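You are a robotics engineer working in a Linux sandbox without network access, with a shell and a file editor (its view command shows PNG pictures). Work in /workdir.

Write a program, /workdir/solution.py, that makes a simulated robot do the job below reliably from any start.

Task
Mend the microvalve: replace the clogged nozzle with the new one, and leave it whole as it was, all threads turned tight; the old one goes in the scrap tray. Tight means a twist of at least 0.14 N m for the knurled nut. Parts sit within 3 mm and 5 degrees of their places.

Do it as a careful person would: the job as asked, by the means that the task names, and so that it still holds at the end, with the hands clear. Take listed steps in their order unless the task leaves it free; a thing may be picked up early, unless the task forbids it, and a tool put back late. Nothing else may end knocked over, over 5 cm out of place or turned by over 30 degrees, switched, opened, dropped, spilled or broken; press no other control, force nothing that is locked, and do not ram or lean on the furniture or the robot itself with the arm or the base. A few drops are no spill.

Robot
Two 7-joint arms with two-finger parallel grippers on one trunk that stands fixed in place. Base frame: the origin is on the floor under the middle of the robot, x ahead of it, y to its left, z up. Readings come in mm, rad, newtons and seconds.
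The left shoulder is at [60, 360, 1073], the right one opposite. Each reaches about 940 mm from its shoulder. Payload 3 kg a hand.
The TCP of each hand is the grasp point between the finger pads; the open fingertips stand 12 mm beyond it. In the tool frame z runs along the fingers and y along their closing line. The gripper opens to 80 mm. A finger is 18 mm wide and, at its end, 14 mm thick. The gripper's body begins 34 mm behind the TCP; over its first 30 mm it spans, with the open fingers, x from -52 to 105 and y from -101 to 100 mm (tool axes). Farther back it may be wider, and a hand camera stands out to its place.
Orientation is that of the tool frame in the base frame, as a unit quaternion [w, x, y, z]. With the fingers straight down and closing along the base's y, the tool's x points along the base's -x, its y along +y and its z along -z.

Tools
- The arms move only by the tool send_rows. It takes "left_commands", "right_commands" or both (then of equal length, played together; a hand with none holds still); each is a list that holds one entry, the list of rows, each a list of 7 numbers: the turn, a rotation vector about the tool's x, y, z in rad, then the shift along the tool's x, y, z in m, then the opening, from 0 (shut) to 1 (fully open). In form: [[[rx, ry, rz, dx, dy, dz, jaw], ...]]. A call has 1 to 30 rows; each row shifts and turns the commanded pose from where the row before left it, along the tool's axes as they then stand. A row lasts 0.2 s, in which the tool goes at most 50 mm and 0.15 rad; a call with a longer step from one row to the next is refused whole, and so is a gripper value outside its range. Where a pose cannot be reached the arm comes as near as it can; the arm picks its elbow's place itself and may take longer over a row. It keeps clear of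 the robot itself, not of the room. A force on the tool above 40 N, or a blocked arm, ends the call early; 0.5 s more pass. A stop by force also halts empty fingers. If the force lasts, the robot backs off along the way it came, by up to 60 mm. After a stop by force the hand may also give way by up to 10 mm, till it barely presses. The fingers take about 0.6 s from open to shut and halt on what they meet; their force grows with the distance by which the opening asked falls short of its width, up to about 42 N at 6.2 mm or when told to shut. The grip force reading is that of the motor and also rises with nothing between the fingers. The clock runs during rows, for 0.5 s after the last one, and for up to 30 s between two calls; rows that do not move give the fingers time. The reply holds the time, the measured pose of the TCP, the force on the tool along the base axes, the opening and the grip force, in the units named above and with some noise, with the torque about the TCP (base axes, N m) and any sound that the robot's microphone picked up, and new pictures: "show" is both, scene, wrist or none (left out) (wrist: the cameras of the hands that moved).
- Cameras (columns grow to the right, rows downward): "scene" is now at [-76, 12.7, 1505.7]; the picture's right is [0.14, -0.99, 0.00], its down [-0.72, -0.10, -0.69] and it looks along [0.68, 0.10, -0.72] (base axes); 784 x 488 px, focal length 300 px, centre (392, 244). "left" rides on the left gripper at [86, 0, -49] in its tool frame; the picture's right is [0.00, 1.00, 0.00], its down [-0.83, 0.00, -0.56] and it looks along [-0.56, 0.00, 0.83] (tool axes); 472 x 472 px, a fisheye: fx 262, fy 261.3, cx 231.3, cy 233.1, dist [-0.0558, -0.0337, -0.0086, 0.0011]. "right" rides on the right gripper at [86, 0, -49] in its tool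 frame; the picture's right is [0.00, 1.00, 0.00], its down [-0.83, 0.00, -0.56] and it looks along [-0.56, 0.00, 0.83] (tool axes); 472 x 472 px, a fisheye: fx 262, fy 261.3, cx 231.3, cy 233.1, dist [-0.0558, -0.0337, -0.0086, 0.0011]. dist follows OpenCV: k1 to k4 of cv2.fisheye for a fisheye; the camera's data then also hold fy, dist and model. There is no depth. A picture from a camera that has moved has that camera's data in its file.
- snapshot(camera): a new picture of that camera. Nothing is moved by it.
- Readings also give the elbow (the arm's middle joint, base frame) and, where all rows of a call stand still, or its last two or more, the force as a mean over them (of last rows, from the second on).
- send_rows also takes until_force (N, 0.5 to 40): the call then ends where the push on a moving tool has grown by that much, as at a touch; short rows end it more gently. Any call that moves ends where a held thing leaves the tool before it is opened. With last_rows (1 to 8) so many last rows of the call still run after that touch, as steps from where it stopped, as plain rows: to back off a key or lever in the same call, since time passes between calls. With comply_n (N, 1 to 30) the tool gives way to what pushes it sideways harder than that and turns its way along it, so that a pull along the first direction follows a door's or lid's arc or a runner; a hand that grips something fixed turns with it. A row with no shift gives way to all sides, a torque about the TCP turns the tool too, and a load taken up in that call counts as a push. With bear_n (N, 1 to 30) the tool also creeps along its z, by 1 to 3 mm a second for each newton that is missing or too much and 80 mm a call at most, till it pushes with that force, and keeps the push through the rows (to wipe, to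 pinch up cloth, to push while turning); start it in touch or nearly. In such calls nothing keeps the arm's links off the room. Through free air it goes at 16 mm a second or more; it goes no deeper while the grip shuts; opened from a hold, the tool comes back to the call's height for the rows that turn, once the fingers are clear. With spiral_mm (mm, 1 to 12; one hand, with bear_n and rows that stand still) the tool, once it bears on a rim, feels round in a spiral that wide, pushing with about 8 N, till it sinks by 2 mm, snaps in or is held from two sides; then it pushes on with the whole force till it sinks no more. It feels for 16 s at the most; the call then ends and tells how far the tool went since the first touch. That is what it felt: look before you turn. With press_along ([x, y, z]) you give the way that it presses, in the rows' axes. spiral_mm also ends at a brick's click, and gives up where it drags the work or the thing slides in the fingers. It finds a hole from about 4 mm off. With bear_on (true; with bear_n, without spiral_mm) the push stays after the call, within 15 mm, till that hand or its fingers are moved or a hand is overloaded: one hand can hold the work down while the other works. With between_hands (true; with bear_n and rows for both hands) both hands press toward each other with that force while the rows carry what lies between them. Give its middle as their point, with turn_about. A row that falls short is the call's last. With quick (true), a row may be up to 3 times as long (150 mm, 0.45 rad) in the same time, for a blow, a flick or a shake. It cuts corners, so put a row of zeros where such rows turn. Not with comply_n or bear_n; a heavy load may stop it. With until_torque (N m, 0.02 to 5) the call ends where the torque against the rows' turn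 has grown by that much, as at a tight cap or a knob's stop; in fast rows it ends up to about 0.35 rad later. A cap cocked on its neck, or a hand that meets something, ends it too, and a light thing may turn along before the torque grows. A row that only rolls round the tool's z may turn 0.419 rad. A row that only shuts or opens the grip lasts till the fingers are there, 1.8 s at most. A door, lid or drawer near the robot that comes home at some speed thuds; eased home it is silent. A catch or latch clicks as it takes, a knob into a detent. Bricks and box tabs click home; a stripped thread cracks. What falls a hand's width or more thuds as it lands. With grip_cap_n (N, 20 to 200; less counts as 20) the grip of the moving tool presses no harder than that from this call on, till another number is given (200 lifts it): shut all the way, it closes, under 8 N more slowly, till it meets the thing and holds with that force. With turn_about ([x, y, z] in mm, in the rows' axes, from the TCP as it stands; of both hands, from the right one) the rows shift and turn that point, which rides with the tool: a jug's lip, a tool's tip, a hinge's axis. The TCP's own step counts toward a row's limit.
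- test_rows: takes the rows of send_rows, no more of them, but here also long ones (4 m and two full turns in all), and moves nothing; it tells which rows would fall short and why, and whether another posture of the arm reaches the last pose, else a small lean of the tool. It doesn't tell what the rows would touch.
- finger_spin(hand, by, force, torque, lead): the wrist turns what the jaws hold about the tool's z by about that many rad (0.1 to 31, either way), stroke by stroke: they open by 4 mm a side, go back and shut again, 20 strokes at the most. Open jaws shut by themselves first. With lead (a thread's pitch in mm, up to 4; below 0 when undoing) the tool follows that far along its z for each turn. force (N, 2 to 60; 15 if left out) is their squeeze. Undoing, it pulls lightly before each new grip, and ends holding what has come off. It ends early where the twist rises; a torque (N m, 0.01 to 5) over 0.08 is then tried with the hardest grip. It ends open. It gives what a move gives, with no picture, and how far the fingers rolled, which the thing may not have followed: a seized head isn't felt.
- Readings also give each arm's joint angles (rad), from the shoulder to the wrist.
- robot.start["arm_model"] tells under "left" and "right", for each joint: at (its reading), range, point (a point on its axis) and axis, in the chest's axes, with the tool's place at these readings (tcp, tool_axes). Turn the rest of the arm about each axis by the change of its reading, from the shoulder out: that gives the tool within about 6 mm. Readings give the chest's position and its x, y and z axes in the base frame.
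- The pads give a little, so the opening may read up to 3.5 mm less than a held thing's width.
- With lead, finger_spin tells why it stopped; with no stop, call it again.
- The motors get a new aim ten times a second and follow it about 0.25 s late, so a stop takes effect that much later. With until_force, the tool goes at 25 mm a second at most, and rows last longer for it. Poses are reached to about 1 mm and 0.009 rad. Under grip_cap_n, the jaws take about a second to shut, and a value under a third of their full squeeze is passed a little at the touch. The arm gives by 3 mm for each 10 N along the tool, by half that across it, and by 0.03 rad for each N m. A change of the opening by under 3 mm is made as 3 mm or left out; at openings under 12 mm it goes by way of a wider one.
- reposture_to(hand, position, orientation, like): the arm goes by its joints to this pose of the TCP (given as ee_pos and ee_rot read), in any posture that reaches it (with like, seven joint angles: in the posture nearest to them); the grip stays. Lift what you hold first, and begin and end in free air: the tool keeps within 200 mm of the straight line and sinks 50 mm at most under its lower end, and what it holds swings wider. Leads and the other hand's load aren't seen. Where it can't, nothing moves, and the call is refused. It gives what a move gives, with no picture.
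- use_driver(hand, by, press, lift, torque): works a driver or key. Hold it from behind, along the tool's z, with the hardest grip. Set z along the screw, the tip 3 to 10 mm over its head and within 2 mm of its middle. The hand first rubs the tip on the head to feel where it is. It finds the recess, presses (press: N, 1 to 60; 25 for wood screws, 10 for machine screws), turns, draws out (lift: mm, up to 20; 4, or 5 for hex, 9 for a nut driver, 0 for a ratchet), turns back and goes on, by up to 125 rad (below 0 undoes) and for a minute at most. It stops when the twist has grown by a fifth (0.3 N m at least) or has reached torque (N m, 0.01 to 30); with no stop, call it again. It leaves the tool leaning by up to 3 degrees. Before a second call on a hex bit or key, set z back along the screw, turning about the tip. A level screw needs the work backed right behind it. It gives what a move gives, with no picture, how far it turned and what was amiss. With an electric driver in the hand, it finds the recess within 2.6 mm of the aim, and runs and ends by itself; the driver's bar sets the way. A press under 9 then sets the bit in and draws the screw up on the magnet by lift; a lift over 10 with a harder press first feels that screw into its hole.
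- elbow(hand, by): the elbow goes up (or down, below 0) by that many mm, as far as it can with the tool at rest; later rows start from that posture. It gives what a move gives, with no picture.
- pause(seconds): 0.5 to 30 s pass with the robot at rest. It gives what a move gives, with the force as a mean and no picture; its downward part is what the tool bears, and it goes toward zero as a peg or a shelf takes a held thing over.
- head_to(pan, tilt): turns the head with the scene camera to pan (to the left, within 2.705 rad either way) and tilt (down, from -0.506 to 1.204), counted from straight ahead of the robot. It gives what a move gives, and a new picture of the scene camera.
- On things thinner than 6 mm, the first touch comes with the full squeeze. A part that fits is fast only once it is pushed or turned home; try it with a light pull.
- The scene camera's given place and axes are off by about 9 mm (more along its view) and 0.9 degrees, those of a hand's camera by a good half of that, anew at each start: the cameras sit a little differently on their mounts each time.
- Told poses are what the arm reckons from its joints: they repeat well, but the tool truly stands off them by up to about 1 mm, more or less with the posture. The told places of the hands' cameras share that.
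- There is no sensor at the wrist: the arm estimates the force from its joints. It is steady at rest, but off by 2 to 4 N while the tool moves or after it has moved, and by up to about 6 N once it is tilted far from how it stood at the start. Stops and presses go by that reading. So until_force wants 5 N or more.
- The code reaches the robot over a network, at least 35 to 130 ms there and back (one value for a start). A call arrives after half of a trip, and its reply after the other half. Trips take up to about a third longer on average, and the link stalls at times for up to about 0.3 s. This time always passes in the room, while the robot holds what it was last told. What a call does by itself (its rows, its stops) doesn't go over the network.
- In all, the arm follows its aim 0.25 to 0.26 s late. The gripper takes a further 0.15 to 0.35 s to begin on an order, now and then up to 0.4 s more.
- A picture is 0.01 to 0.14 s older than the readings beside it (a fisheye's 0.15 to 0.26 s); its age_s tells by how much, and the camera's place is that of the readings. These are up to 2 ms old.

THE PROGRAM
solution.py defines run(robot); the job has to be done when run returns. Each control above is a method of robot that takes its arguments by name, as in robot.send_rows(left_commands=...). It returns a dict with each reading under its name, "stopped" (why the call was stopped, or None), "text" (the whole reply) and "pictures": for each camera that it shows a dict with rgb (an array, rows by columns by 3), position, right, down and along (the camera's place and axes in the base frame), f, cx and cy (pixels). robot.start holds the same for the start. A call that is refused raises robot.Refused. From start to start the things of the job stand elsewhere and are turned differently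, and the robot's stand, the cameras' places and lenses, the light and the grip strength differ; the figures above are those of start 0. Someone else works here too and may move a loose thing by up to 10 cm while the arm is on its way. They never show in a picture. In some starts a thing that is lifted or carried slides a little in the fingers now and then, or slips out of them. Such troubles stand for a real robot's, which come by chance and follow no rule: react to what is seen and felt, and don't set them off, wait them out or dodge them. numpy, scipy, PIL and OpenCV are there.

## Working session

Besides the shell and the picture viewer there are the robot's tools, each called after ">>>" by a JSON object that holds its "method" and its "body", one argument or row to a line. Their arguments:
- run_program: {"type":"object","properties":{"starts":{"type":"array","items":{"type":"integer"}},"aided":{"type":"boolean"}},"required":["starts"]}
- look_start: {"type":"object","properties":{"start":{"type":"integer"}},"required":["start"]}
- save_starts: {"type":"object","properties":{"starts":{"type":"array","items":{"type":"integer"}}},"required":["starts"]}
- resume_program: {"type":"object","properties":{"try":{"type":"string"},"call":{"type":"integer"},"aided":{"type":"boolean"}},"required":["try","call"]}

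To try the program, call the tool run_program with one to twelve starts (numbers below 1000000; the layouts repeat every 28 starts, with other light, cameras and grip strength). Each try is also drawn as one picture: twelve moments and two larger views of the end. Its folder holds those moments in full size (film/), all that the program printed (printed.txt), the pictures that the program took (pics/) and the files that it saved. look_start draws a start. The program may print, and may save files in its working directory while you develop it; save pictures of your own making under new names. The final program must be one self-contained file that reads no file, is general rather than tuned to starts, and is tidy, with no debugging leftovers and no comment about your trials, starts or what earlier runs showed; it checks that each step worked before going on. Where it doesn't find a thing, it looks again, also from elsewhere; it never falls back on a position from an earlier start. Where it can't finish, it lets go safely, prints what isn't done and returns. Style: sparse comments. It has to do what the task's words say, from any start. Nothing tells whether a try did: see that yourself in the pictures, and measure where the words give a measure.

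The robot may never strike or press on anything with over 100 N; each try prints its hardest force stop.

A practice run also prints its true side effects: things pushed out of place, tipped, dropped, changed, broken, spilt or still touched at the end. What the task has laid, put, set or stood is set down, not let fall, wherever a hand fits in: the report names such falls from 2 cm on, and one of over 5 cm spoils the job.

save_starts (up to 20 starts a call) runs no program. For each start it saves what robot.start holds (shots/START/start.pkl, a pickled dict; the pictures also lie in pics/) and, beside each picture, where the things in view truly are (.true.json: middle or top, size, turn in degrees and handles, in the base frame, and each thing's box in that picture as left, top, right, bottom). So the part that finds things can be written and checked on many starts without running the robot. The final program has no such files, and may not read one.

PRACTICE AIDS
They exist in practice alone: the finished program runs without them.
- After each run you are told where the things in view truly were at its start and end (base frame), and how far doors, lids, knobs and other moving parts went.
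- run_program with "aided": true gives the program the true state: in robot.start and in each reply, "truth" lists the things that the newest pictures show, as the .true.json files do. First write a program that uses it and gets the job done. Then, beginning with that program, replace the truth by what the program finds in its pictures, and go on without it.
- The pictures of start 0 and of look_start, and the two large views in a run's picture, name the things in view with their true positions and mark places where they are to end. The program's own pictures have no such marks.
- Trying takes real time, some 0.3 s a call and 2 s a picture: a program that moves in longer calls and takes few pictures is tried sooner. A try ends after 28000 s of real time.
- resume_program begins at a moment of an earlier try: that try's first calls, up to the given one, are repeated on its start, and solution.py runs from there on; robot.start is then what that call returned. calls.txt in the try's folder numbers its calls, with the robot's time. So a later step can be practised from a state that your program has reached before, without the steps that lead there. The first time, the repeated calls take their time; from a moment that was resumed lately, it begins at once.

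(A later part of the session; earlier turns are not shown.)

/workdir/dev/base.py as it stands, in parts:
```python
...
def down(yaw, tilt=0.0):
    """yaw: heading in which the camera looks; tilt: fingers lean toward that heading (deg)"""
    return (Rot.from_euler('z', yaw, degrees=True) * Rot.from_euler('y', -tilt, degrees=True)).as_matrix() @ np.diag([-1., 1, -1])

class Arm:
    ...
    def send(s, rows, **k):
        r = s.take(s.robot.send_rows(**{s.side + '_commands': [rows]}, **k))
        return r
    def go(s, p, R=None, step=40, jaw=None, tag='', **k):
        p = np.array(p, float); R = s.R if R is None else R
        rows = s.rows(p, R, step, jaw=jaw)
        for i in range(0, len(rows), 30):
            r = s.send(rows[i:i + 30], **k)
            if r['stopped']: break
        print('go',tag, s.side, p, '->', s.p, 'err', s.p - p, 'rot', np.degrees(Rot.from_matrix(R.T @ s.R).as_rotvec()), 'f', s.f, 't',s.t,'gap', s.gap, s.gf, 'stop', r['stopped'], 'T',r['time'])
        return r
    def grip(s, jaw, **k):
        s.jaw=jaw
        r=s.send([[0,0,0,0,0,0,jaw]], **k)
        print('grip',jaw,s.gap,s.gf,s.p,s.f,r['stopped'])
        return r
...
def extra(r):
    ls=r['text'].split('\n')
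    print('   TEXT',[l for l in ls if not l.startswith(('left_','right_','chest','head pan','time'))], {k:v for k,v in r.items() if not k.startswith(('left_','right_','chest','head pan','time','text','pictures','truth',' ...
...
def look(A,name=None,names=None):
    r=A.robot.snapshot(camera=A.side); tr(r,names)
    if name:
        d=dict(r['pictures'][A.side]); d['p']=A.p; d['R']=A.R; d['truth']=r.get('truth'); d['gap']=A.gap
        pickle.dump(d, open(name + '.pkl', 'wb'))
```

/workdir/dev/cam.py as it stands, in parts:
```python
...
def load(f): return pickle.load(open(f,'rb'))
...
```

```bash
cd /workdir; cat > dev/lay.py <<'E'
import json,glob,numpy as np,os
def layouts():
    L={}
    for d in glob.glob('/workdir/shots/*'):
        s=int(os.path.basename(d))
        for f in glob.glob(d+'/pics/*.true.json'):
            for t in json.load(open(f))['things']: L.setdefault(s%28,{}).setdefault(t['name'],t)
    return L
if __name__=='__main__':
    L=layouts()
    for s in range(28):
        T=L[s]; h=T['nozzle hood']; a=np.radians(h['yaw']); u=np.array([np.cos(a),np.sin(a)]); v=np.array([-u[1],u[0]])
        def f(n):
            if n not in T: return n+' ?'
            t=T[n]; d=np.array(t['centre'][:2])-h['centre'][:2]
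            return f"{n[:7]} ({d@u:5.0f},{d@v:5.0f},{t['centre'][2]:.0f}) y{(t['yaw']-h['yaw']+180)%360-180:5.0f} t{t['tilt']:3d}"
        c=np.array(h['centre'][:2])
        print(f"{s:2d}",h['centre'][:2],h['yaw'],'dR %.0f dL %.0f'%(np.linalg.norm(c-[60,-360]),np.linalg.norm(c-[60,360])),f('nozzle'),f('scrap tray'),f('leaflet'),sep=' | ')
E
python3 dev/lay.py
```

```text
 0 | [624.0, 186.0] | -45.0 | dR 785 dL 590 | nozzle (  202,  -19,734) y  -36 t  0 | scrap t (  134, -112,731) y  102 t  0 | leaflet (   52,  250,853) y   -2 t  0
 1 | [660.0, 9.0] | -45.0 | dR 704 dL 695 | nozzle (  -41,  -72,728) y -150 t 90 | scrap t (  116, -122,731) y  156 t  0 | leaflet (  -93,  200,853) y    0 t  0
 2 | [624.0, 45.0] | -45.0 | dR 694 dL 646 | nozzle (   -5,   71,728) y  -58 t 90 | scrap t (   99, -143,731) y   37 t  0 | leaflet (   90,  202,853) y   -2 t  0
 3 | [660.0, 151.0] | -45.0 | dR 788 dL 635 | nozzle (  117,   98,734) y -104 t  0 | scrap t (  104, -127,731) y   57 t  0 | leaflet (  -56,  254,853) y  -10 t  0
 4 | [624.0, 45.0] | -45.0 | dR 694 dL 646 | nozzle (  -93,  -76,737) y   33 t 22 | scrap t (  175,  -83,731) y  -24 t  0 | leaflet (   95,  230,853) y    1 t  0
 5 | [473.0, -310.0] | -90.0 | dR 416 dL 787 | nozzle (   92,  101,734) y   53 t  0 | scrap t (  165, -118,731) y  110 t  0 | leaflet (   93,  283,853) y  -17 t  0
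 6 | [660.0, 80.0] | -45.0 | dR 744 dL 662 | nozzle (  261,  -67,734) y  -24 t  0 | scrap t (  115, -112,731) y  -65 t  0 | leaflet (   38,  236,853) y    4 t  0
 7 | [660.0, 9.0] | -45.0 | dR 704 dL 695 | nozzle (  293,    7,734) y  -76 t  0 | scrap tray ? | leaflet (  -61,  269,853) y  -16 t  0
 8 | [523.0, 140.0] | -90.0 | dR 681 dL 513 | nozzle (  277,  -43,734) y   17 t  0 | scrap t (  201, -135,731) y -102 t  0 | leaflet (   28,  252,853) y   -6 t  0
 9 | [660.0, 9.0] | -45.0 | dR 704 dL 695 | nozzle (  180,  102,734) y   72 t  0 | scrap t (  141, -112,731) y -123 t  0 | leaflet (  -89,  253,853) y   14 t  0
10 | [660.0, 80.0] | -45.0 | dR 744 dL 662 | nozzle (   66,   82,734) y  -38 t  0 | scrap t (  134, -117,731) y   11 t  0 | leaflet (  -58,  272,853) y   -7 t  0
11 | [660.0, 80.0] | -45.0 | dR 744 dL 662 | nozzle (  -80,   15,734) y -122 t  0 | scrap t (   98, -107,731) y   22 t  0 | leaflet (   55,  246,853) y   -3 t  0
12 | [624.0, 186.0] | -45.0 | dR 785 dL 590 | nozzle (    5,   73,734) y  174 t  0 | scrap t (  102, -139,731) y -138 t  0 | leaflet ?
13 | [660.0, 9.0] | -45.0 | dR 704 dL 695 | nozzle (  119,  -18,734) y  171 t  0 | scrap t (   81, -153,731) y   15 t  0 | leaflet (  -35,  228,853) y    0 t  0
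14 | [695.0, 115.0] | -45.0 | dR 793 dL 681 | nozzle ( -151,   16,740) y  -32 t  0 | scrap t (  110, -163,731) y   -8 t  0 | leaflet (  -79,  232,853) y   -8 t  0
15 | [660.0, 9.0] | -45.0 | dR 704 dL 695 | nozzle (   16, -172,734) y  107 t  0 | scrap t (  134,  -89,731) y   32 t  0 | leaflet (   57,  228,853) y  -10 t  0
16 | [589.0, 80.0] | -45.0 | dR 688 dL 599 | nozzle (  159,   63,740) y -144 t  0 | scrap t (   93, -134,731) y   16 t  0 | leaflet (  -76,  250,853) y   -3 t  0
17 | [473.0, 90.0] | -90.0 | dR 611 dL 493 | nozzle (   48,  -76,734) y  174 t  0 | scrap t (  186,  -88,731) y   22 t  0 | leaflet (  105,  252,853) y  -13 t  0
18 | [660.0, 80.0] | -45.0 | dR 744 dL 662 | nozzle (    0,  120,734) y   36 t  0 | scrap t (  135,  -74,731) y -113 t  0 | leaflet (   -5,  278,853) y    9 t  0
19 | [660.0, 9.0] | -45.0 | dR 704 dL 695 | nozzle (   13,  100,734) y  100 t  0 | scrap t (  137,  -93,731) y  155 t  0 | leaflet (   81,  248,853) y   -5 t  0
20 | [523.0, 40.0] | -90.0 | dR 612 dL 563 | nozzle (  -81,  -57,728) y  -75 t 90 | scrap t (  157, -134,731) y   21 t  0 | leaflet (   38,  200,853) y   -7 t  0
21 | [766.0, 45.0] | -45.0 | dR 814 dL 773 | nozzle (  -81,  -42,730) y  -74 t 85 | scrap t (  183,  -93,731) y   16 t  0 | leaflet (   69,  279,853) y  -10 t  0
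22 | [523.0, 40.0] | -90.0 | dR 612 dL 563 | nozzle (   79,   85,734) y   96 t  0 | scrap t (  195,  -88,731) y  -34 t  0 | leaflet (   42,  246,853) y   -1 t  0
23 | [624.0, 45.0] | -45.0 | dR 694 dL 646 | nozzle (  117,  130,734) y    0 t  0 | scrap t (   54, -162,731) y   -2 t  0 | leaflet ?
24 | [523.0, 40.0] | -90.0 | dR 612 dL 563 | nozzle (   11,  122,734) y  -16 t  0 | scrap t (  155, -131,731) y   61 t  0 | leaflet (  -48,  275,853) y    0 t  0
25 | [589.0, 80.0] | -45.0 | dR 688 dL 599 | nozzle (   51,  -95,734) y  -30 t  0 | scrap t (  153,  -89,731) y   86 t  0 | leaflet (   29,  241,853) y    9 t  0
26 | [695.0, 45.0] | -45.0 | dR 753 dL 709 | nozzle (  -69,   29,742) y   74 t  0 | scrap t (  -11, -127,731) y    6 t  0 | leaflet (  -24,  263,853) y  -20 t  0
27 | [660.0, 80.0] | -45.0 | dR 744 dL 662 | nozzle (  279,    8,734) y   95 t  0 | scrap t (  133,  -93,731) y  147 t  0 | leaflet ?
```

```bash
cd /workdir; cat dev/base.py > solution.py; cat >> solution.py <<'E'

def yaw(A): return np.degrees(np.arctan2(-A.R[1,0],-A.R[0,0]))
def st(A,tag): print(tag,A.p,'yaw %.1f'%yaw(A),'tilt',np.degrees(A.R[:2,2]),'gap',A.gap,A.gf,'f',A.f,'t',A.t,'q',A.q,A.r['stopped'],'T',A.r['time'], A.r.get('heard',''))
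def roll(A,ang,dz=0,rate=0.4,**k):
    n=int(np.ceil(abs(ang)/rate))
    return A.send([[0,0,ang/n,0,0,dz/n/1000,A.jaw]]*n,**k)
def run(robot):
    A=Arm(robot,'right')
    t0=time.time()
    for i in range(4): A.go([523,10,850],down(90),jaw=0.35)
    for d in (0.2,0.2,0.2,0.2,-0.2,-0.2,-0.2,-0.2,0,0):
        A.send([[0,0,0,d/1000,0,0,A.jaw]]); st(A,f'dx{d}')
    A.send([[0,0,0,0,0,0,A.jaw]]*5); st(A,'rest')
    A.go([523,10,850],down(40));A.go([523,10,850],down(40))
    for a in (-1.75,1.75,-1.75,1.75):
        roll(A,a); st(A,f'air{a}')
    for thr in (0.05,0.1,0.15):
        roll(A,-1.7,rate=.1,until_torque=thr); st(A,f'air thr{thr}')
        A.go([523,10,850],down(40))
    A.go([523,10,821],down(40),step=10)
    A.go([523,10,821],down(40))
    A.grip(0.0); st(A,'shut')
    for i in range(14):
        roll(A,-0.03); st(A,'creep')
    look(A,None,['nut'])
    A.grip(0.35)
    for i in range(3):
        A.go([523,10,821],down(40))
        A.grip(0); st(A,'shut')
        roll(A,-1.75,-.28); st(A,'turn')
        A.grip(.35); st(A,'open')
        look(A,None,['nut'])
    print('real',time.time()-t0)
E
```

```text
(no output)
```

>>> {"method": "resume_program", "body": {
  "try": "runs/005_start24",
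  "call": 19,
  "aided": true
}}

```text
start 24: the program ran to its end; ended at 100 s after 61 calls; force stops 0; side effects: none; picture: runs/008_start24/film.png
truly, at the start (base frame, mm): nozzle middle [645.0, 29.0, 734.0], turned -106.0 degrees; nozzle hood middle [523.0, 40.0, 802.0], turned -90.0 degrees; scrap top [392.0, -115.0, 724.0], turned -29.0 degrees; scrap tray middle [392.0, -115.0, 731.0], turned -29.0 degrees; leaflet middle [798.0, 88.0, 853.0], turned -90.0 degrees
truly, at the end (base frame, mm): nozzle middle [645.0, 29.0, 734.0], turned -106.0 degrees; heater plate middle [523.0, 40.0, 800.0], turned -90.0 degrees; nozzle hood middle [561.0, 220.0, 750.0], turned -90.0 degrees; knurled nut middle [523.0, 70.0, 812.0], turned -90.0 degrees; knurled nut middle [523.0, 10.0, 813.0], turned -139.0 degrees; clogged nozzle middle [523.0, 40.0, 800.0], turned -90.0 degrees; scrap top [392.0, -115.0, 724.0], turned -29.0 degrees; scrap tray middle [392.0, -115.0, 731.0], turned -29.0 degrees; leaflet middle [798.0, 88.0, 853.0], turned -90.0 degrees
0.0 tilt [ 0.19 -0.18] gap 20.2 46.8 f [-1.8  2.5 -0.3] t [-0.28  0.13  0.15] q [ 0.49  0.53  0.18  2.05 -0.17  0.58  0.1 ] None T 80.2 
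turn [522.   10.2 821. ] yaw 140.5 tilt [ 0.03 -0.25] gap 20.2 47.1 f [-2.7  3.3  0.3] t [-0.37 -0.12  0.17] q [ 0.16  0.59  0.51  2.03 -0.49  0.64 -1.45] None T 81.8 
grip 0.35 28.4 0.0 [524.1   9.5 821.9] [-1.  -0.1 -0.3] None
open [524.1   9.5 821.9] yaw 140.5 tilt [ 0.03 -0.25] gap 28.4 0.0 f [-1.  -0.1 -0.3] t [-0.25 -0.31  0.07] q [ 0.16  0.59  0.51  2.03 -0.48  0.64 -1.46] None T 83.4 
    knurled nut [523.0, 70.0, 812.0] -90.0 0 [805.0, 819.0] {}
    knurled nut [523.0, 10.0, 812.0] 21.0 0 [805.0, 819.0] {}
go  right [523.  10. 821.] -> [522.7  10.7 820.4] err [-0.3  0.7 -0.6] rot [ 0.04 -0.11  0.27] f [-0.2  0.  -0.6] t [-0.25 -0.14  0.38] gap 28.4 0.1 stop None T 86.8
grip 0 20.5 47.4 [522.6  10.2 820.3] [ 0.2  0.4 -0.5] None
shut [522.6  10.2 820.3] yaw 39.9 tilt [ 0.15 -0.07] gap 20.5 47.4 f [ 0.2  0.4 -0.5] t [-0.21 -0.04  0.03] q [ 0.48  0.53  0.19  2.05 -0.18  0.57  0.1 ] None T 88.4 
turn [522.2   9.9 820.5] yaw 140.2 tilt [ 0. -0.] gap 20.5 47.1 f [-0.7  0.7  1. ] t [-0.2  -0.07  0.26] q [ 0.15  0.6   0.52  2.04 -0.49  0.63 -1.45] None T 90.0 
grip 0.35 28.4 0.1 [522.2   9.9 820.5] [-0.4  0.4  0.4] None
open [522.2   9.9 820.5] yaw 140.1 tilt [ 0. -0.] gap 28.4 0.1 f [-0.4  0.4  0.4] t [-0.17 -0.04  0.26] q [ 0.15  0.6   0.52  2.04 -0.49  0.63 -1.45] None T 91.8 
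    knurled nut [523.0, 70.0, 812.0] -90.0 0 [805.0, 819.0] {}
    knurled nut [523.0, 10.0, 812.0] 122.0 0 [805.0, 819.0] {}
go  right [523.  10. 821.] -> [523.3   9.9 821.5] err [ 0.3 -0.1  0.5] rot [-0.24 -0.33  0.12] f [ 0.2 -0.5  0.4] t [-0.24  0.12  0.26] gap 28.4 0.0 stop None T 95.2
grip 0 20.2 46.9 [522.8  10.1 820.3] [-1.7  1.9  0.1] None
shut [522.8  10.1 820.3] yaw 40.1 tilt [0.11 0.04] gap 20.2 46.9 f [-1.7  1.9  0.1] t [-0.21  0.07  0.08] q [ 0.48  0.53  0.19  2.05 -0.18  0.57  0.1 ] None T 96.4 
turn [522.   10.2 820.7] yaw 140.1 tilt [-0.04 -0.11] gap 20.2 47.2 f [-1.5 -0.2 -0.7] t [-0.13  0.12  0.38] q [ 0.15  0.6   0.52  2.03 -0.49  0.64 -1.45] None T 98.1 
grip 0.35 28.1 0.0 [523.   10.3 821.4] [ 0.1 -1.6 -0.6] None
open [523.   10.3 821.4] yaw 140.1 tilt [ 0.36 -0.01] gap 28.1 0.0 f [ 0.1 -1.6 -0.6] t [-0.13  0.12  0.1 ] q [ 0.15  0.59  0.52  2.04 -0.5   0.63 -1.44] None T 99.7 
    knurled nut [523.0, 70.0, 812.0] -90.0 0 [805.0, 819.0] {}
    knurled nut [523.0, 10.0, 813.0] -139.0 0 [806.0, 820.0] {}
real 58.12827205657959
```

```bash
cd /workdir; cat $(ls -d runs/*|tail -1)/printed.txt
```

```text
go  right [523.  10. 850.] -> [522.1   9.7 850.1] err [-0.9 -0.3  0.1] rot [ 0.08  0.24 -0.  ] f [ 0.3 -1.  -1.1] t [-0.12 -0.01  0.19] gap 28.1 0.1 stop None T 26.1
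go  right [523.  10. 850.] -> [523.4  10.1 850.3] err [0.4 0.1 0.3] rot [ 0.08 -0.24 -0.08] f [ 0.9 -1.   0. ] t [-0.1   0.3   0.14] gap 28.1 0.0 stop None T 26.9
go  right [523.  10. 850.] -> [523.3  10.1 850.2] err [0.3 0.1 0.2] rot [-0.   -0.32 -0.08] f [ 0.8 -1.1  0. ] t [-0.11  0.29  0.14] gap 28.1 0.1 stop None T 27.8
go  right [523.  10. 850.] -> [522.6   9.9 849.9] err [-0.4 -0.1 -0.1] rot [0.08 0.24 0.49] f [ 1.1 -0.6  0.1] t [-0.07  0.16  0.11] gap 28.1 0.0 stop None T 28.8
dx0.2 [522.6   9.9 850. ] yaw 89.7 tilt [ 0.08 -0.24] gap 28.1 0.0 f [ 1.1 -0.6  0. ] t [-0.07  0.15  0.12] q [ 0.35  0.48  0.33  2.06 -0.26  0.64 -0.72] None T 29.6 
dx0.2 [522.6   9.9 849.9] yaw 89.7 tilt [ 0.08 -0.24] gap 28.1 0.1 f [ 1.2 -0.5  0. ] t [-0.08  0.17  0.1 ] q [ 0.35  0.48  0.33  2.06 -0.26  0.64 -0.72] None T 30.5 
dx0.2 [522.7   8.8 849.8] yaw 89.5 tilt [ 0.08 -0.24] gap 28.1 0.0 f [ 1.1 -0.3 -0.4] t [-0.09  0.2   0.23] q [ 0.35  0.48  0.33  2.06 -0.26  0.64 -0.72] None T 31.3 
dx0.2 [522.7   8.9 850. ] yaw 89.7 tilt [ 0.08 -0.24] gap 28.1 0.0 f [ 1.2 -0.2 -0.3] t [-0.11  0.22  0.24] q [ 0.35  0.48  0.33  2.06 -0.26  0.64 -0.72] None T 32.2 
dx-0.2 [522.7   8.9 849.9] yaw 89.7 tilt [ 0.08 -0.24] gap 28.1 0.1 f [ 1.  -0.2 -0.3] t [-0.11  0.2   0.24] q [ 0.35  0.48  0.33  2.06 -0.26  0.64 -0.72] None T 33.0 
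dx-0.2 [522.7   8.9 849.9] yaw 89.7 tilt [ 0.08 -0.24] gap 28.1 0.0 f [ 1.2 -0.1 -0.3] t [-0.12  0.22  0.25] q [ 0.35  0.48  0.33  2.06 -0.26  0.64 -0.72] None T 33.9 
dx-0.2 [522.7  10.2 850. ] yaw 89.7 tilt [ 0.08 -0.24] gap 28.1 0.1 f [ 1.3 -0.3 -0.6] t [-0.08  0.24  0.  ] q [ 0.35  0.48  0.33  2.06 -0.26  0.64 -0.71] None T 34.8 
dx-0.2 [522.7  10.1 849.9] yaw 89.7 tilt [ 0.08 -0.24] gap 28.1 0.0 f [ 1.3 -0.5 -0.6] t [-0.06  0.24 -0.01] q [ 0.35  0.48  0.33  2.06 -0.26  0.64 -0.72] None T 35.6 
dx0 [522.7  10.1 849.9] yaw 89.7 tilt [ 0.08 -0.24] gap 28.1 0.0 f [ 1.6 -0.5 -0.6] t [-0.06  0.28  0.  ] q [ 0.35  0.48  0.33  2.06 -0.26  0.64 -0.71] None T 36.4 
dx0 [522.7  10.1 849.9] yaw 89.7 tilt [ 0.08 -0.24] gap 28.1 0.1 f [ 1.4 -0.4 -0.7] t [-0.06  0.25  0.  ] q [ 0.35  0.48  0.33  2.06 -0.26  0.64 -0.72] None T 37.2 
rest [522.7  10.1 849.9] yaw 89.7 tilt [ 0.08 -0.24] gap 28.1 0.0 f [ 1.2 -0.6 -0.6] t [-0.04  0.24 -0.01] q [ 0.35  0.48  0.33  2.06 -0.26  0.64 -0.71] None T 38.9 
go  right [523.  10. 850.] -> [522.5  10.4 850.5] err [-0.5  0.4  0.5] rot [0.   0.   0.27] f [-0.2 -0.8 -0.1] t [-0.17  0.05 -0.08] gap 28.1 0.0 stop None T 41.0
go  right [523.  10. 850.] -> [523.5   9.8 848.4] err [ 0.5 -0.2 -1.6] rot [-0.16  0.43 -0.35] f [ 0.4 -0.9 -0.3] t [-0.22  0.02  0.06] gap 28.1 0.1 stop None T 41.8
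air-1.75 [523.5   9.9 850. ] yaw 141.1 tilt [ 0.07 -0.15] gap 28.1 0.1 f [ 0.8 -0.9  0.2] t [-0.15  0.33  0.29] q [ 0.18  0.52  0.5   2.04 -0.4   0.67 -1.52] None T 43.4 
air1.75 [523.    9.  849.2] yaw 40.1 tilt [-0.25  0.03] gap 28.1 0.0 f [-0.8 -0.4  0. ] t [-0.32  0.    0.23] q [ 0.49  0.47  0.18  2.06 -0.14  0.63  0.07] None T 45.0 
air-1.75 [522.9   9.9 849.4] yaw 141.0 tilt [-0.04 -0.11] gap 28.1 0.0 f [-1.1  0.2  0.4] t [-0.1  -0.12  0.19] q [ 0.17  0.52  0.51  2.05 -0.4   0.67 -1.52] None T 46.7 
air1.75 [523.6   9.7 848.9] yaw 39.9 tilt [-0.33  0.25] gap 28.1 0.1 f [ 0.8 -0.6  1.7] t [0.05 0.1  0.23] q [ 0.48  0.47  0.2   2.06 -0.14  0.63  0.07] None T 48.3 
air thr0.05 [522.9   9.6 849.5] yaw 46.7 tilt [-0.35  0.22] gap 28.1 0.1 f [ 1.6 -0.4 -1.1] t [-0.32  0.14  0.05] q [ 0.46  0.47  0.22  2.06 -0.15  0.63 -0.04] stopped in row 3 (right hand): the torque grew by the amount asked; the commanded pose is now the measured one T 49.5 
go  right [523.  10. 850.] -> [522.8   9.7 850.2] err [-0.2 -0.3  0.2] rot [ 0.01 -0.36  0.01] f [ 1.2 -0.1 -0.9] t [-0.12  0.18  0.07] gap 28.1 0.0 stop None T 50.3
air thr0.1 [522.9  10.1 849.9] yaw 137.4 tilt [ 0.17 -0.19] gap 28.1 0.0 f [ 1.3 -0.7  0.6] t [-0.07  0.29  0.16] q [ 0.18  0.52  0.5   2.05 -0.4   0.67 -1.45] None T 54.3 
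go  right [523.  10. 850.] -> [522.9  10.2 849.8] err [-0.1  0.2 -0.2] rot [-0.22 -0.08  0.01] f [ 0.3 -0.8  0.9] t [-0.09  0.21  0.28] gap 28.1 0.1 stop None T 57.6
air thr0.15 [522.7  10.1 849.7] yaw 49.8 tilt [-0.1   0.21] gap 28.1 0.0 f [-1.2 -0.7  0. ] t [0.05 0.   0.08] q [ 0.44  0.47  0.23  2.06 -0.17  0.63 -0.08] stopped in row 3 (right hand): the torque grew by the amount asked; the commanded pose is now the measured one T 58.8 
go  right [523.  10. 850.] -> [522.7  10.  849.8] err [-0.3  0.  -0.2] rot [-0.22 -0.08  0.12] f [ 0.2 -0.1  0.6] t [-0.15 -0.04  0.14] gap 28.1 0.0 stop None T 59.8
go  right [523.  10. 821.] -> [523.   10.1 821.9] err [0.  0.1 0.9] rot [0.18 0.19 0.01] f [-0.2 -0.3  1.9] t [-0.16 -0.13  0.25] gap 28.1 0.0 stop None T 61.1
go  right [523.  10. 821.] -> [523.5  10.  820.5] err [ 0.5  0.  -0.5] rot [0.18 0.19 0.01] f [-0.4 -0.4  1.7] t [-0.08 -0.06  0.22] gap 28.1 0.0 stop None T 61.9
grip 0.0 20.5 47.0 [523.   10.4 820.7] [-2.5  1.4  2.4] None
shut [523.   10.4 820.7] yaw 40.1 tilt [-0.08  0.22] gap 20.5 47.0 f [-2.5  1.4  2.4] t [-0.15 -0.05  0.2 ] q [ 0.48  0.53  0.19  2.05 -0.17  0.57  0.09] None T 63.2 
creep [523.2  10.5 820.7] yaw 41.6 tilt [0.07 0.15] gap 20.5 46.6 f [-1.6  2.7  0.9] t [ 0.12 -0.14 -0.05] q [ 0.48  0.53  0.19  2.05 -0.17  0.58  0.07] None T 64.1 
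creep [523.   10.4 820.7] yaw 43.4 tilt [-0.04  0.11] gap 20.2 47.2 f [-3.8  2.6  1.1] t [-0.1   0.05  0.17] q [ 0.47  0.53  0.2   2.05 -0.18  0.58  0.04] None T 64.9 
creep [523.2  10.7 820.7] yaw 45.0 tilt [0.11 0.04] gap 20.2 47.3 f [-3.2  3.   1.4] t [-0.09  0.    0.08] q [ 0.47  0.53  0.2   2.05 -0.19  0.58  0.01] None T 66.0 
creep [523.   10.4 820.7] yaw 47.1 tilt [0.16 0.2 ] gap 20.2 47.2 f [-1.8  2.5  1.4] t [-0.12  0.04  0.19] q [ 0.46  0.53  0.21  2.05 -0.19  0.57 -0.02] None T 66.8 
creep [523.1  10.6 820.7] yaw 48.8 tilt [0.16 0.2 ] gap 19.8 47.3 f [-2.7  2.7  1.4] t [-0.15 -0.07  0.21] q [ 0.46  0.53  0.21  2.05 -0.2   0.58 -0.04] None T 67.7 
creep [522.9  10.5 820.7] yaw 50.3 tilt [0.16 0.2 ] gap 19.8 47.1 f [-1.2  2.3  1.2] t [-0.13 -0.15  0.38] q [ 0.45  0.53  0.22  2.05 -0.2   0.57 -0.07] None T 68.5 
creep [523.1  10.6 820.7] yaw 52.2 tilt [0.   0.26] gap 19.8 46.8 f [-3.2  2.3  1.7] t [-0.11  0.09  0.25] q [ 0.44  0.53  0.23  2.05 -0.21  0.58 -0.1 ] None T 69.3 
creep [522.9  10.5 820.7] yaw 53.5 tilt [0.1  0.31] gap 19.8 47.6 f [-1.   3.3  0.8] t [-0.5  -0.02  0.05] q [ 0.44  0.53  0.23  2.05 -0.21  0.57 -0.12] None T 70.2 
creep [523.   10.6 820.7] yaw 55.3 tilt [0. 0.] gap 19.8 47.1 f [-3.4  2.7  1.4] t [0.13 0.07 0.2 ] q [ 0.43  0.53  0.24  2.05 -0.22  0.58 -0.14] None T 71.0 
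creep [522.9  10.6 820.7] yaw 57.4 tilt [-0.06  0.1 ] gap 19.8 47.0 f [-4.   2.   1.7] t [-0.06 -0.06  0.17] q [ 0.43  0.54  0.24  2.05 -0.22  0.58 -0.17] None T 71.9 
creep [522.9  10.6 820.7] yaw 58.8 tilt [-0.06  0.1 ] gap 19.8 47.2 f [-4.3  1.8  1.8] t [ 0.22 -0.05  0.24] q [ 0.42  0.54  0.25  2.05 -0.23  0.58 -0.2 ] None T 72.7 
creep [522.9  10.6 820.7] yaw 60.4 tilt [-0.16  0.04] gap 19.8 47.1 f [-3.6  2.7  1.5] t [-0.18 -0.06  0.13] q [ 0.42  0.54  0.26  2.05 -0.23  0.58 -0.22] None T 73.5 
creep [522.9  10.6 820.7] yaw 62.2 tilt [-0.16  0.04] gap 19.8 46.4 f [-5.   1.8  0.8] t [-0.24 -0.09  0.1 ] q [ 0.41  0.54  0.26  2.05 -0.24  0.59 -0.25] None T 74.4 
creep [522.8  10.6 820.7] yaw 64.2 tilt [-0.06  0.1 ] gap 19.8 47.2 f [-3.7  2.7  1.6] t [-0.14  0.03  0.34] q [ 0.4   0.54  0.27  2.05 -0.24  0.59 -0.28] None T 75.2 
    knurled nut [523.0, 70.0, 812.0] -90.0 0 [805.0, 819.0] {}
    knurled nut [523.0, 10.0, 812.0] -80.0 0 [805.0, 819.0] {}
grip 0.35 27.7 0.1 [522.9  10.6 820.7] [-0.2  0.2  1.1] None
go  right [523.  10. 821.] -> [523.6   9.5 820.9] err [ 0.6 -0.5 -0.1] rot [-0.03 -0.25 -0.24] f [ 0.1  0.5 -0.1] t [-0.32  0.13  0.04] gap 27.7 0.0 stop None T 78.9
grip 0 20.2 46.8 [522.6  10.2 820.7] [-1.8  2.5 -0.3] None
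shut [522.6  10.2 820.7] yaw 40.0 tilt [ 0.19 -0.18] gap 20.2 46.8 f [-1.8  2.5 -0.3] t [-0.28  0.13  0.15] q [ 0.49  0.53  0.18  2.05 -0.17  0.58  0.1 ] None T 80.2 
turn [522.   10.2 821. ] yaw 140.5 tilt [ 0.03 -0.25] gap 20.2 47.1 f [-2.7  3.3  0.3] t [-0.37 -0.12  0.17] q [ 0.16  0.59  0.51  2.03 -0.49  0.64 -1.45] None T 81.8 
grip 0.35 28.4 0.0 [524.1   9.5 821.9] [-1.  -0.1 -0.3] None
open [524.1   9.5 821.9] yaw 140.5 tilt [ 0.03 -0.25] gap 28.4 0.0 f [-1.  -0.1 -0.3] t [-0.25 -0.31  0.07] q [ 0.16  0.59  0.51  2.03 -0.48  0.64 -1.46] None T 83.4 
    knurled nut [523.0, 70.0, 812.0] -90.0 0 [805.0, 819.0] {}
    knurled nut [523.0, 10.0, 812.0] 21.0 0 [805.0, 819.0] {}
go  right [523.  10. 821.] -> [522.7  10.7 820.4] err [-0.3  0.7 -0.6] rot [ 0.04 -0.11  0.27] f [-0.2  0.  -0.6] t [-0.25 -0.14  0.38] gap 28.4 0.1 stop None T 86.8
grip 0 20.5 47.4 [522.6  10.2 820.3] [ 0.2  0.4 -0.5] None
shut [522.6  10.2 820.3] yaw 39.9 tilt [ 0.15 -0.07] gap 20.5 47.4 f [ 0.2  0.4 -0.5] t [-0.21 -0.04  0.03] q [ 0.48  0.53  0.19  2.05 -0.18  0.57  0.1 ] None T 88.4 
turn [522.2   9.9 820.5] yaw 140.2 tilt [ 0. -0.] gap 20.5 47.1 f [-0.7  0.7  1. ] t [-0.2  -0.07  0.26] q [ 0.15  0.6   0.52  2.04 -0.49  0.63 -1.45] None T 90.0 
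grip 0.35 28.4 0.1 [522.2   9.9 820.5] [-0.4  0.4  0.4] None
open [522.2   9.9 820.5] yaw 140.1 tilt [ 0. -0.] gap 28.4 0.1 f [-0.4  0.4  0.4] t [-0.17 -0.04  0.26] q [ 0.15  0.6   0.52  2.04 -0.49  0.63 -1.45] None T 91.8 
    knurled nut [523.0, 70.0, 812.0] -90.0 0 [805.0, 819.0] {}
    knurled nut [523.0, 10.0, 812.0] 122.0 0 [805.0, 819.0] {}
go  right [523.  10. 821.] -> [523.3   9.9 821.5] err [ 0.3 -0.1  0.5] rot [-0.24 -0.33  0.12] f [ 0.2 -0.5  0.4] t [-0.24  0.12  0.26] gap 28.4 0.0 stop None T 95.2
grip 0 20.2 46.9 [522.8  10.1 820.3] [-1.7  1.9  0.1] None
shut [522.8  10.1 820.3] yaw 40.1 tilt [0.11 0.04] gap 20.2 46.9 f [-1.7  1.9  0.1] t [-0.21  0.07  0.08] q [ 0.48  0.53  0.19  2.05 -0.18  0.57  0.1 ] None T 96.4 
turn [522.   10.2 820.7] yaw 140.1 tilt [-0.04 -0.11] gap 20.2 47.2 f [-1.5 -0.2 -0.7] t [-0.13  0.12  0.38] q [ 0.15  0.6   0.52  2.03 -0.49  0.64 -1.45] None T 98.1 
grip 0.35 28.1 0.0 [523.   10.3 821.4] [ 0.1 -1.6 -0.6] None
open [523.   10.3 821.4] yaw 140.1 tilt [ 0.36 -0.01] gap 28.1 0.0 f [ 0.1 -1.6 -0.6] t [-0.13  0.12  0.1 ] q [ 0.15  0.59  0.52  2.04 -0.5   0.63 -1.44] None T 99.7 
    knurled nut [523.0, 70.0, 812.0] -90.0 0 [805.0, 819.0] {}
    knurled nut [523.0, 10.0, 813.0] -139.0 0 [806.0, 820.0] {}
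real 58.12827205657959
```

```bash
cd /workdir; cat >> dev/base.py <<'E'
def yaw(A): return np.degrees(np.arctan2(-A.R[1,0],-A.R[0,0]))
def st(A,tag): print(tag,A.p,'yaw %.1f'%yaw(A),'gap',A.gap,A.gf,'f',A.f,'t',A.t,(A.r['stopped'] or '')[:70],'T',A.r['time'], A.r.get('heard',''))
def roll(A,ang,dz=0,rate=0.4,**k):
    n=int(np.ceil(abs(ang)/rate))
    return A.send([[0,0,ang/n,0,0,dz/n/1000,A.jaw]]*n,**k)
E
cat dev/base.py > solution.py; cat >> solution.py <<'E'

def run(robot):
    A=Arm(robot,'right')
    A.go([523,70,850],down(135),jaw=0.35)
    def sweep(tag):
        ts=[]
        for i in range(12):
            roll(A,0.13,rate=0.05); ts.append(A.t[2])
            if A.r.get('heard'): print('heard',A.r['heard'])
        print(tag,'mean %.3f'%np.mean(ts),np.array(ts),'gap',A.gap,A.gf)
    sweep('air')
    A.go([523,70,850],down(135))
    A.go([523,70,821],step=8)
    for cap in (20,30,200,200):
        A.go([523,70,821],down(135))
        A.grip(0,grip_cap_n=cap)
        sweep(f'cap{cap}')
        look(A,None,['nut'])
        A.grip(.35)
        look(A,None,['nut'])
E
```

```text
(no output)
```

>>> {"method": "resume_program", "body": {
  "try": "runs/005_start24",
  "call": 19,
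  "aided": true
}}

```text
start 24: the program ran to its end; ended at 130 s after 83 calls; force stops 0; side effects: none; picture: runs/009_start24/film.png
truly, at the start (base frame, mm): nozzle middle [645.0, 29.0, 734.0], turned -106.0 degrees; nozzle hood middle [523.0, 40.0, 802.0], turned -90.0 degrees; scrap top [392.0, -115.0, 724.0], turned -29.0 degrees; scrap tray middle [392.0, -115.0, 731.0], turned -29.0 degrees; leaflet middle [798.0, 88.0, 853.0], turned -90.0 degrees
truly, at the end (base frame, mm): nozzle middle [645.0, 29.0, 734.0], turned -106.0 degrees; heater plate middle [523.0, 40.0, 800.0], turned -90.0 degrees; nozzle hood middle [561.0, 220.0, 750.0], turned -90.0 degrees; knurled nut middle [523.0, 70.0, 812.0], turned -110.0 degrees; knurled nut middle [523.0, 10.0, 812.0], turned -90.0 degrees; clogged nozzle middle [523.0, 40.0, 800.0], turned -90.0 degrees; scrap top [392.0, -115.0, 724.0], turned -29.0 degrees; scrap tray middle [392.0, -115.0, 731.0], turned -29.0 degrees; leaflet middle [798.0, 88.0, 853.0], turned -90.0 degrees
 70. 821.] -> [523.3  69.9 821.6] err [ 0.3 -0.1  0.6] rot [ 0.15  0.06 -0.08] f [-0.5 -0.4 -0.1] t [-0.1  -0.02  0.28] gap 28.1 0.0 stop None T 46.8
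grip 0 20.5 17.1 [522.6  69.7 821.6] [-1.  -1.3 -0.1] None
cap20 mean 0.275 [0.03 0.42 0.46 0.17 0.26 0.36 0.26 0.3  0.06 0.25 0.36 0.37] gap 20.5 18.8
    knurled nut [523.0, 70.0, 812.0] -91.0 0 [805.0, 819.0] {}
    knurled nut [523.0, 10.0, 812.0] -90.0 0 [805.0, 819.0] {}
grip 0.35 28.4 0.1 [522.8  70.6 821.3] [-0.8  0.4 -0.1] None
    knurled nut [523.0, 70.0, 812.0] -91.0 0 [805.0, 819.0] {}
    knurled nut [523.0, 10.0, 812.0] -90.0 0 [805.0, 819.0] {}
go  right [523.  70. 821.] -> [523.3  69.4 821.8] err [ 0.3 -0.6  0.8] rot [0.15 0.06 0.28] f [-0.1 -1.6  0.6] t [-0.12 -0.19  0.12] gap 28.4 0.1 stop None T 68.7
grip 0 20.5 27.5 [523.   69.1 821.6] [ 0.3 -0.7  0.6] None
cap30 mean 0.284 [0.23 0.46 0.29 0.24 0.3  0.04 0.39 0.39 0.17 0.22 0.16 0.52] gap 20.2 25.9
    knurled nut [523.0, 70.0, 812.0] -94.0 0 [805.0, 819.0] {}
    knurled nut [523.0, 10.0, 812.0] -90.0 0 [805.0, 819.0] {}
grip 0.35 28.1 0.1 [523.4  69.5 821.5] [0.  0.3 0.2] None
    knurled nut [523.0, 70.0, 812.0] -94.0 0 [805.0, 819.0] {}
    knurled nut [523.0, 10.0, 812.0] -90.0 0 [805.0, 819.0] {}
go  right [523.  70. 821.] -> [522.6  69.7 821.4] err [-0.4 -0.3  0.4] rot [ 0.19  0.17 -0.48] f [-0.5 -0.9  0. ] t [0.01 0.18 0.32] gap 28.1 0.0 stop None T 90.4
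grip 0 20.5 46.6 [522.8  69.5 821.3] [1.6 0.  0.5] None
cap200 mean 0.345 [0.18 0.39 0.63 0.56 0.34 0.19 0.11 0.16 0.67 0.39 0.28 0.24] gap 20.2 47.2
    knurled nut [523.0, 70.0, 812.0] -108.0 0 [805.0, 819.0] {}
    knurled nut [523.0, 10.0, 812.0] -90.0 0 [805.0, 819.0] {}
grip 0.35 28.1 0.1 [522.1  69.8 821. ] [ 0.8  0.5 -0.1] None
    knurled nut [523.0, 70.0, 812.0] -108.0 0 [805.0, 819.0] {}
    knurled nut [523.0, 10.0, 812.0] -90.0 0 [805.0, 819.0] {}
go  right [523.  70. 821.] -> [524.1  70.2 821.7] err [1.1 0.2 0.7] rot [-0.06  0.15 -0.23] f [-0.9 -0.3  0.2] t [-0.21 -0.02  0.32] gap 28.1 0.1 stop None T 111.3
grip 0 20.2 46.9 [523.2  68.9 821. ] [-3.2 -3.  -0.5] None
cap200 mean 0.353 [0.51 0.27 0.05 0.46 0.67 0.4  0.28 0.1  0.6  0.51 0.15 0.23] gap 20.2 47.4
    knurled nut [523.0, 70.0, 812.0] -110.0 0 [805.0, 819.0] {}
    knurled nut [523.0, 10.0, 812.0] -90.0 0 [805.0, 819.0] {}
grip 0.35 28.4 0.1 [524.1  70.2 821.8] [ 0.   0.2 -0.1] None
    knurled nut [523.0, 70.0, 812.0] -110.0 0 [805.0, 819.0] {}
    knurled nut [523.0, 10.0, 812.0] -90.0 0 [805.0, 819.0] {}
```

```bash
cd /workdir; cat $(ls -d runs/*|tail -1)/printed.txt | grep -v "523.0, 10.0" | cut -c1-170
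```

```text
go  right [523.  70. 850.] -> [523.3  69.4 850.4] err [ 0.3 -0.6  0.4] rot [ 0.02 -0.26  0.13] f [-1.  -0.6  0.4] t [-0.19  0.17  0.29] gap 28.1 0.1 stop None T 26.6
air mean 0.172 [0.08 0.12 0.12 0.29 0.19 0.21 0.19 0.27 0.17 0.16 0.14 0.12] gap 28.1 0.1
go  right [523.  70. 850.] -> [522.5  70.1 850.6] err [-0.5  0.1  0.6] rot [ 0.04  0.11 -0.33] f [-0.8 -0.1  0.8] t [-0.14 -0.11  0.27] gap 28.1 0.0 stop None T 44.5
go  right [523.  70. 821.] -> [523.3  69.7 820.2] err [ 0.3 -0.3 -0.8] rot [ 0.11 -0.04  0.15] f [-0.6 -0.8  0.2] t [-0.03  0.07  0.15] gap 28.1 0.0 stop None T 46.0
go  right [523.  70. 821.] -> [523.3  69.9 821.6] err [ 0.3 -0.1  0.6] rot [ 0.15  0.06 -0.08] f [-0.5 -0.4 -0.1] t [-0.1  -0.02  0.28] gap 28.1 0.0 stop None T 46.8
grip 0 20.5 17.1 [522.6  69.7 821.6] [-1.  -1.3 -0.1] None
cap20 mean 0.275 [0.03 0.42 0.46 0.17 0.26 0.36 0.26 0.3  0.06 0.25 0.36 0.37] gap 20.5 18.8
    knurled nut [523.0, 70.0, 812.0] -91.0 0 [805.0, 819.0] {}
grip 0.35 28.4 0.1 [522.8  70.6 821.3] [-0.8  0.4 -0.1] None
    knurled nut [523.0, 70.0, 812.0] -91.0 0 [805.0, 819.0] {}
go  right [523.  70. 821.] -> [523.3  69.4 821.8] err [ 0.3 -0.6  0.8] rot [0.15 0.06 0.28] f [-0.1 -1.6  0.6] t [-0.12 -0.19  0.12] gap 28.4 0.1 stop None T 68.7
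grip 0 20.5 27.5 [523.   69.1 821.6] [ 0.3 -0.7  0.6] None
cap30 mean 0.284 [0.23 0.46 0.29 0.24 0.3  0.04 0.39 0.39 0.17 0.22 0.16 0.52] gap 20.2 25.9
    knurled nut [523.0, 70.0, 812.0] -94.0 0 [805.0, 819.0] {}
grip 0.35 28.1 0.1 [523.4  69.5 821.5] [0.  0.3 0.2] None
    knurled nut [523.0, 70.0, 812.0] -94.0 0 [805.0, 819.0] {}
go  right [523.  70. 821.] -> [522.6  69.7 821.4] err [-0.4 -0.3  0.4] rot [ 0.19  0.17 -0.48] f [-0.5 -0.9  0. ] t [0.01 0.18 0.32] gap 28.1 0.0 stop None T 90.4
grip 0 20.5 46.6 [522.8  69.5 821.3] [1.6 0.  0.5] None
cap200 mean 0.345 [0.18 0.39 0.63 0.56 0.34 0.19 0.11 0.16 0.67 0.39 0.28 0.24] gap 20.2 47.2
    knurled nut [523.0, 70.0, 812.0] -108.0 0 [805.0, 819.0] {}
grip 0.35 28.1 0.1 [522.1  69.8 821. ] [ 0.8  0.5 -0.1] None
    knurled nut [523.0, 70.0, 812.0] -108.0 0 [805.0, 819.0] {}
go  right [523.  70. 821.] -> [524.1  70.2 821.7] err [1.1 0.2 0.7] rot [-0.06  0.15 -0.23] f [-0.9 -0.3  0.2] t [-0.21 -0.02  0.32] gap 28.1 0.1 stop None T 111.3
grip 0 20.2 46.9 [523.2  68.9 821. ] [-3.2 -3.  -0.5] None
cap200 mean 0.353 [0.51 0.27 0.05 0.46 0.67 0.4  0.28 0.1  0.6  0.51 0.15 0.23] gap 20.2 47.4
    knurled nut [523.0, 70.0, 812.0] -110.0 0 [805.0, 819.0] {}
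grip 0.35 28.4 0.1 [524.1  70.2 821.8] [ 0.   0.2 -0.1] None
    knurled nut [523.0, 70.0, 812.0] -110.0 0 [805.0, 819.0] {}
```

```bash
cd /workdir; cat dev/base.py > solution.py; cat >> solution.py <<'E'

def stroke(A,ang,dz,back=True):
    n=5; z=[0]*6
    rows=[z+[0]]+[[0,0,ang/n,0,0,dz/n/1000,0]]*n+[z+[0]]*2
    if back: rows+=[z+[.33]]+[[0,0,-ang/n,0,0,0,.33]]*n+[z+[.33]]
    A.jaw=rows[-1][-1]
    return A.send(rows)
def run(robot):
    A=Arm(robot,'right'); L=Arm(robot,'left')
    print(robot.test_rows(right_commands=[[[0,0,0,0,0,-0.01,1]]]))
    print(robot.test_rows(right_commands=[[[0,0,0,0,0.5,-0.01,1]]]))
    for y,py in ((10,180),(70,260)):
        A.go([523,y,850],down(40),jaw=0.35)
        A.go([523,y,820],step=10)
        for i in range(24):
            stroke(A,-1.745,-0.278)
            if i%4==3 or i>20: st(A,f's{i}'); look(A,None,['nut'])
        A.go([523,y,826],down(90))
        A.grip(0); look(A,f'n{y}a',['nut'])
        A.go([523,y,845],step=3,until_force=8); look(A,f'n{y}b',['nut'])
        A.go([523,y,860]); A.go([470,py,860]); A.go([470,py,755]); A.go([470,py,735],step=2,until_force=5)
        look(A,f'n{y}c',['nut'])
        A.grip(.4); look(A,f'n{y}d',['nut']); A.go([470,py,870])
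    A.go([523,40,850],jaw=1)
    A.go([523,40,835],down(90)); look(A,'a0')
    A.go([523,40,835],down(0)); look(A,'a1')
    A.go([523,40,850],down(90),jaw=.5)
    A.go([523,40,804],step=10); A.grip(0); look(A,'b0',['heater'])
    A.go([523,40,835],step=2,until_force=10); look(A,'b1',['heater','clog'])
    A.go([523,40,850]); A.go([497,220,850]); A.go([497,220,755]);A.go([497,220,735],step=2,until_force=5); look(A,'b2',['heater'])
    A.grip(.5); A.go([497,220,860]); A.go([523,40,860],jaw=1)
    A.go([523,40,830],down(90)); look(A,'c0')
    A.go([523,40,830],down(0)); look(A,'c1')
    A.go([523,40,840],down(0,35)); A.go([530,40,832],down(0,35)); look(A,'c2')
    A.go([523,40,850],down(30),jaw=.35)
    A.go([523,40,800],step=5); A.grip(0); look(A,'d0',['clog'])
    A.go([523,40,815],step=1,until_force=25); extra(A.r); look(A,'d1',['clog'])
E
```

```text
(no output)
```

>>> {"method": "resume_program", "body": {
  "try": "runs/005_start24",
  "call": 19,
  "aided": true
}}

```text
start 24: the program ran to its end; ended at 315 s after 128 calls; force stops 1, the hardest at 40 N; side effects: jv worn is still touched; picture: runs/010_start24/film.png
truly, at the start (base frame, mm): nozzle middle [645.0, 29.0, 734.0], turned -106.0 degrees; nozzle hood middle [523.0, 40.0, 802.0], turned -90.0 degrees; scrap top [392.0, -115.0, 724.0], turned -29.0 degrees; scrap tray middle [392.0, -115.0, 731.0], turned -29.0 degrees; leaflet middle [798.0, 88.0, 853.0], turned -90.0 degrees
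truly, at the end (base frame, mm): nozzle middle [645.0, 29.0, 734.0], turned -106.0 degrees; heater plate middle [497.0, 220.0, 738.0], turned -90.0 degrees; nozzle hood middle [561.0, 220.0, 750.0], turned -90.0 degrees; knurled nut middle [470.0, 261.0, 733.0], turned 143.0 degrees; knurled nut middle [471.0, 180.0, 733.0], turned 141.0 degrees; clogged nozzle middle [523.0, 39.0, 801.0], turned -136.0 degrees; scrap top [392.0, -115.0, 724.0], turned -29.0 degrees; scrap tray middle [392.0, -115.0, 731.0], turned -29.0 degrees; leaflet middle [798.0, 88.0, 853.0], turned -90.0 degrees
 0 [726.0, 740.0] {}
    knurled nut [471.0, 180.0, 733.0] 141.0 0 [726.0, 740.0] {}
    clogged nozzle [523.0, 40.0, 800.0] -90.0 0 [786.0, 815.0] {}
go  right [523.  40. 830.] -> [523.9  39.6 829.3] err [ 0.9 -0.4 -0.7] rot [-0.34  0.11  0.23] f [-0.8 -1.2 -0.1] t [ 0.05 -0.17  0.38] gap 79.6 0.1 stop None T 304.4
    nozzle [645.0, 29.0, 734.0] -106.0 0 [720.0, 749.0] {}
    heater plate [497.0, 220.0, 738.0] -90.0 0 [734.0, 743.0] {}
    nozzle hood [561.0, 220.0, 750.0] -90.0 0 [726.0, 774.0] {}
    knurled nut [470.0, 261.0, 733.0] 143.0 0 [726.0, 740.0] {}
    knurled nut [471.0, 180.0, 733.0] 141.0 0 [726.0, 740.0] {}
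    clogged nozzle [523.0, 40.0, 800.0] -90.0 0 [786.0, 815.0] {}
go  right [523.  40. 840.] -> [522.   40.6 839.7] err [-1.   0.6 -0.3] rot [ 0.29  0.2  -0.21] f [-1.2 -1.3  0.5] t [-0.1  -0.1   0.19] gap 79.6 0.0 stop None T 306.3
go  right [530.  40. 832.] -> [529.6  39.5 832. ] err [-0.4 -0.5  0. ] rot [-0.25 -0.17 -0.04] f [-1.1 -1.6  0. ] t [0.09 0.08 0.13] gap 79.6 0.1 stop None T 307.2
    nozzle [645.0, 29.0, 734.0] -106.0 0 [720.0, 749.0] {}
    heater plate [497.0, 220.0, 738.0] -90.0 0 [734.0, 743.0] {}
    nozzle hood [561.0, 220.0, 750.0] -90.0 0 [726.0, 774.0] {}
    knurled nut [470.0, 261.0, 733.0] 143.0 0 [726.0, 740.0] {}
    knurled nut [471.0, 180.0, 733.0] 141.0 0 [726.0, 740.0] {}
    clogged nozzle [523.0, 40.0, 800.0] -90.0 0 [786.0, 815.0] {}
go  right [523.  40. 850.] -> [523.   40.4 850.6] err [0.  0.4 0.6] rot [ 0.06 -0.22 -0.13] f [ 0.1 -0.6 -1.7] t [-0.2   0.1   0.21] gap 28.1 0.1 stop None T 309.1
go  right [523.  40. 800.] -> [523.3  40.2 807.1] err [0.3 0.2 7.1] rot [-0.72  0.04 -0.14] f [-5.8 -7.2 17. ] t [0.38 0.2  0.5 ] gap 27.7 0.0 stop None T 312.0
grip 0 10.8 46.7 [526.   42.4 814.7] [ 0.3  1.3 13.7] stopped in row 1 (right hand): the force on the tool passed its limit at 40 N (the readings are from after the stop); the commanded pose is now the measured one
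    clogged nozzle [525.0, 41.0, 807.0] -136.0 1 [793.0, 822.0] {}
go  right [523.  40. 815.] -> [523.9  40.3 808.3] err [ 0.9  0.3 -6.7] rot [-0.16 -0.28  0.  ] f [ 7.7  5.7 -0.4] t [-0.09  0.08  0.2 ] gap 10.8 46.7 stop None T 314.7
   TEXT ["right joints allow a turn about the tool's z of: [2.443, -4.538]", 'stops so far: 1, the hardest at 40 N'] {'stopped': None, "right joints allow a turn about the tool's z of": [2.443, -4.538], 'stops so far': '1, the hardest at 40 N'}
    clogged nozzle [523.0, 39.0, 801.0] -136.0 2 [786.0, 816.0] {}
```

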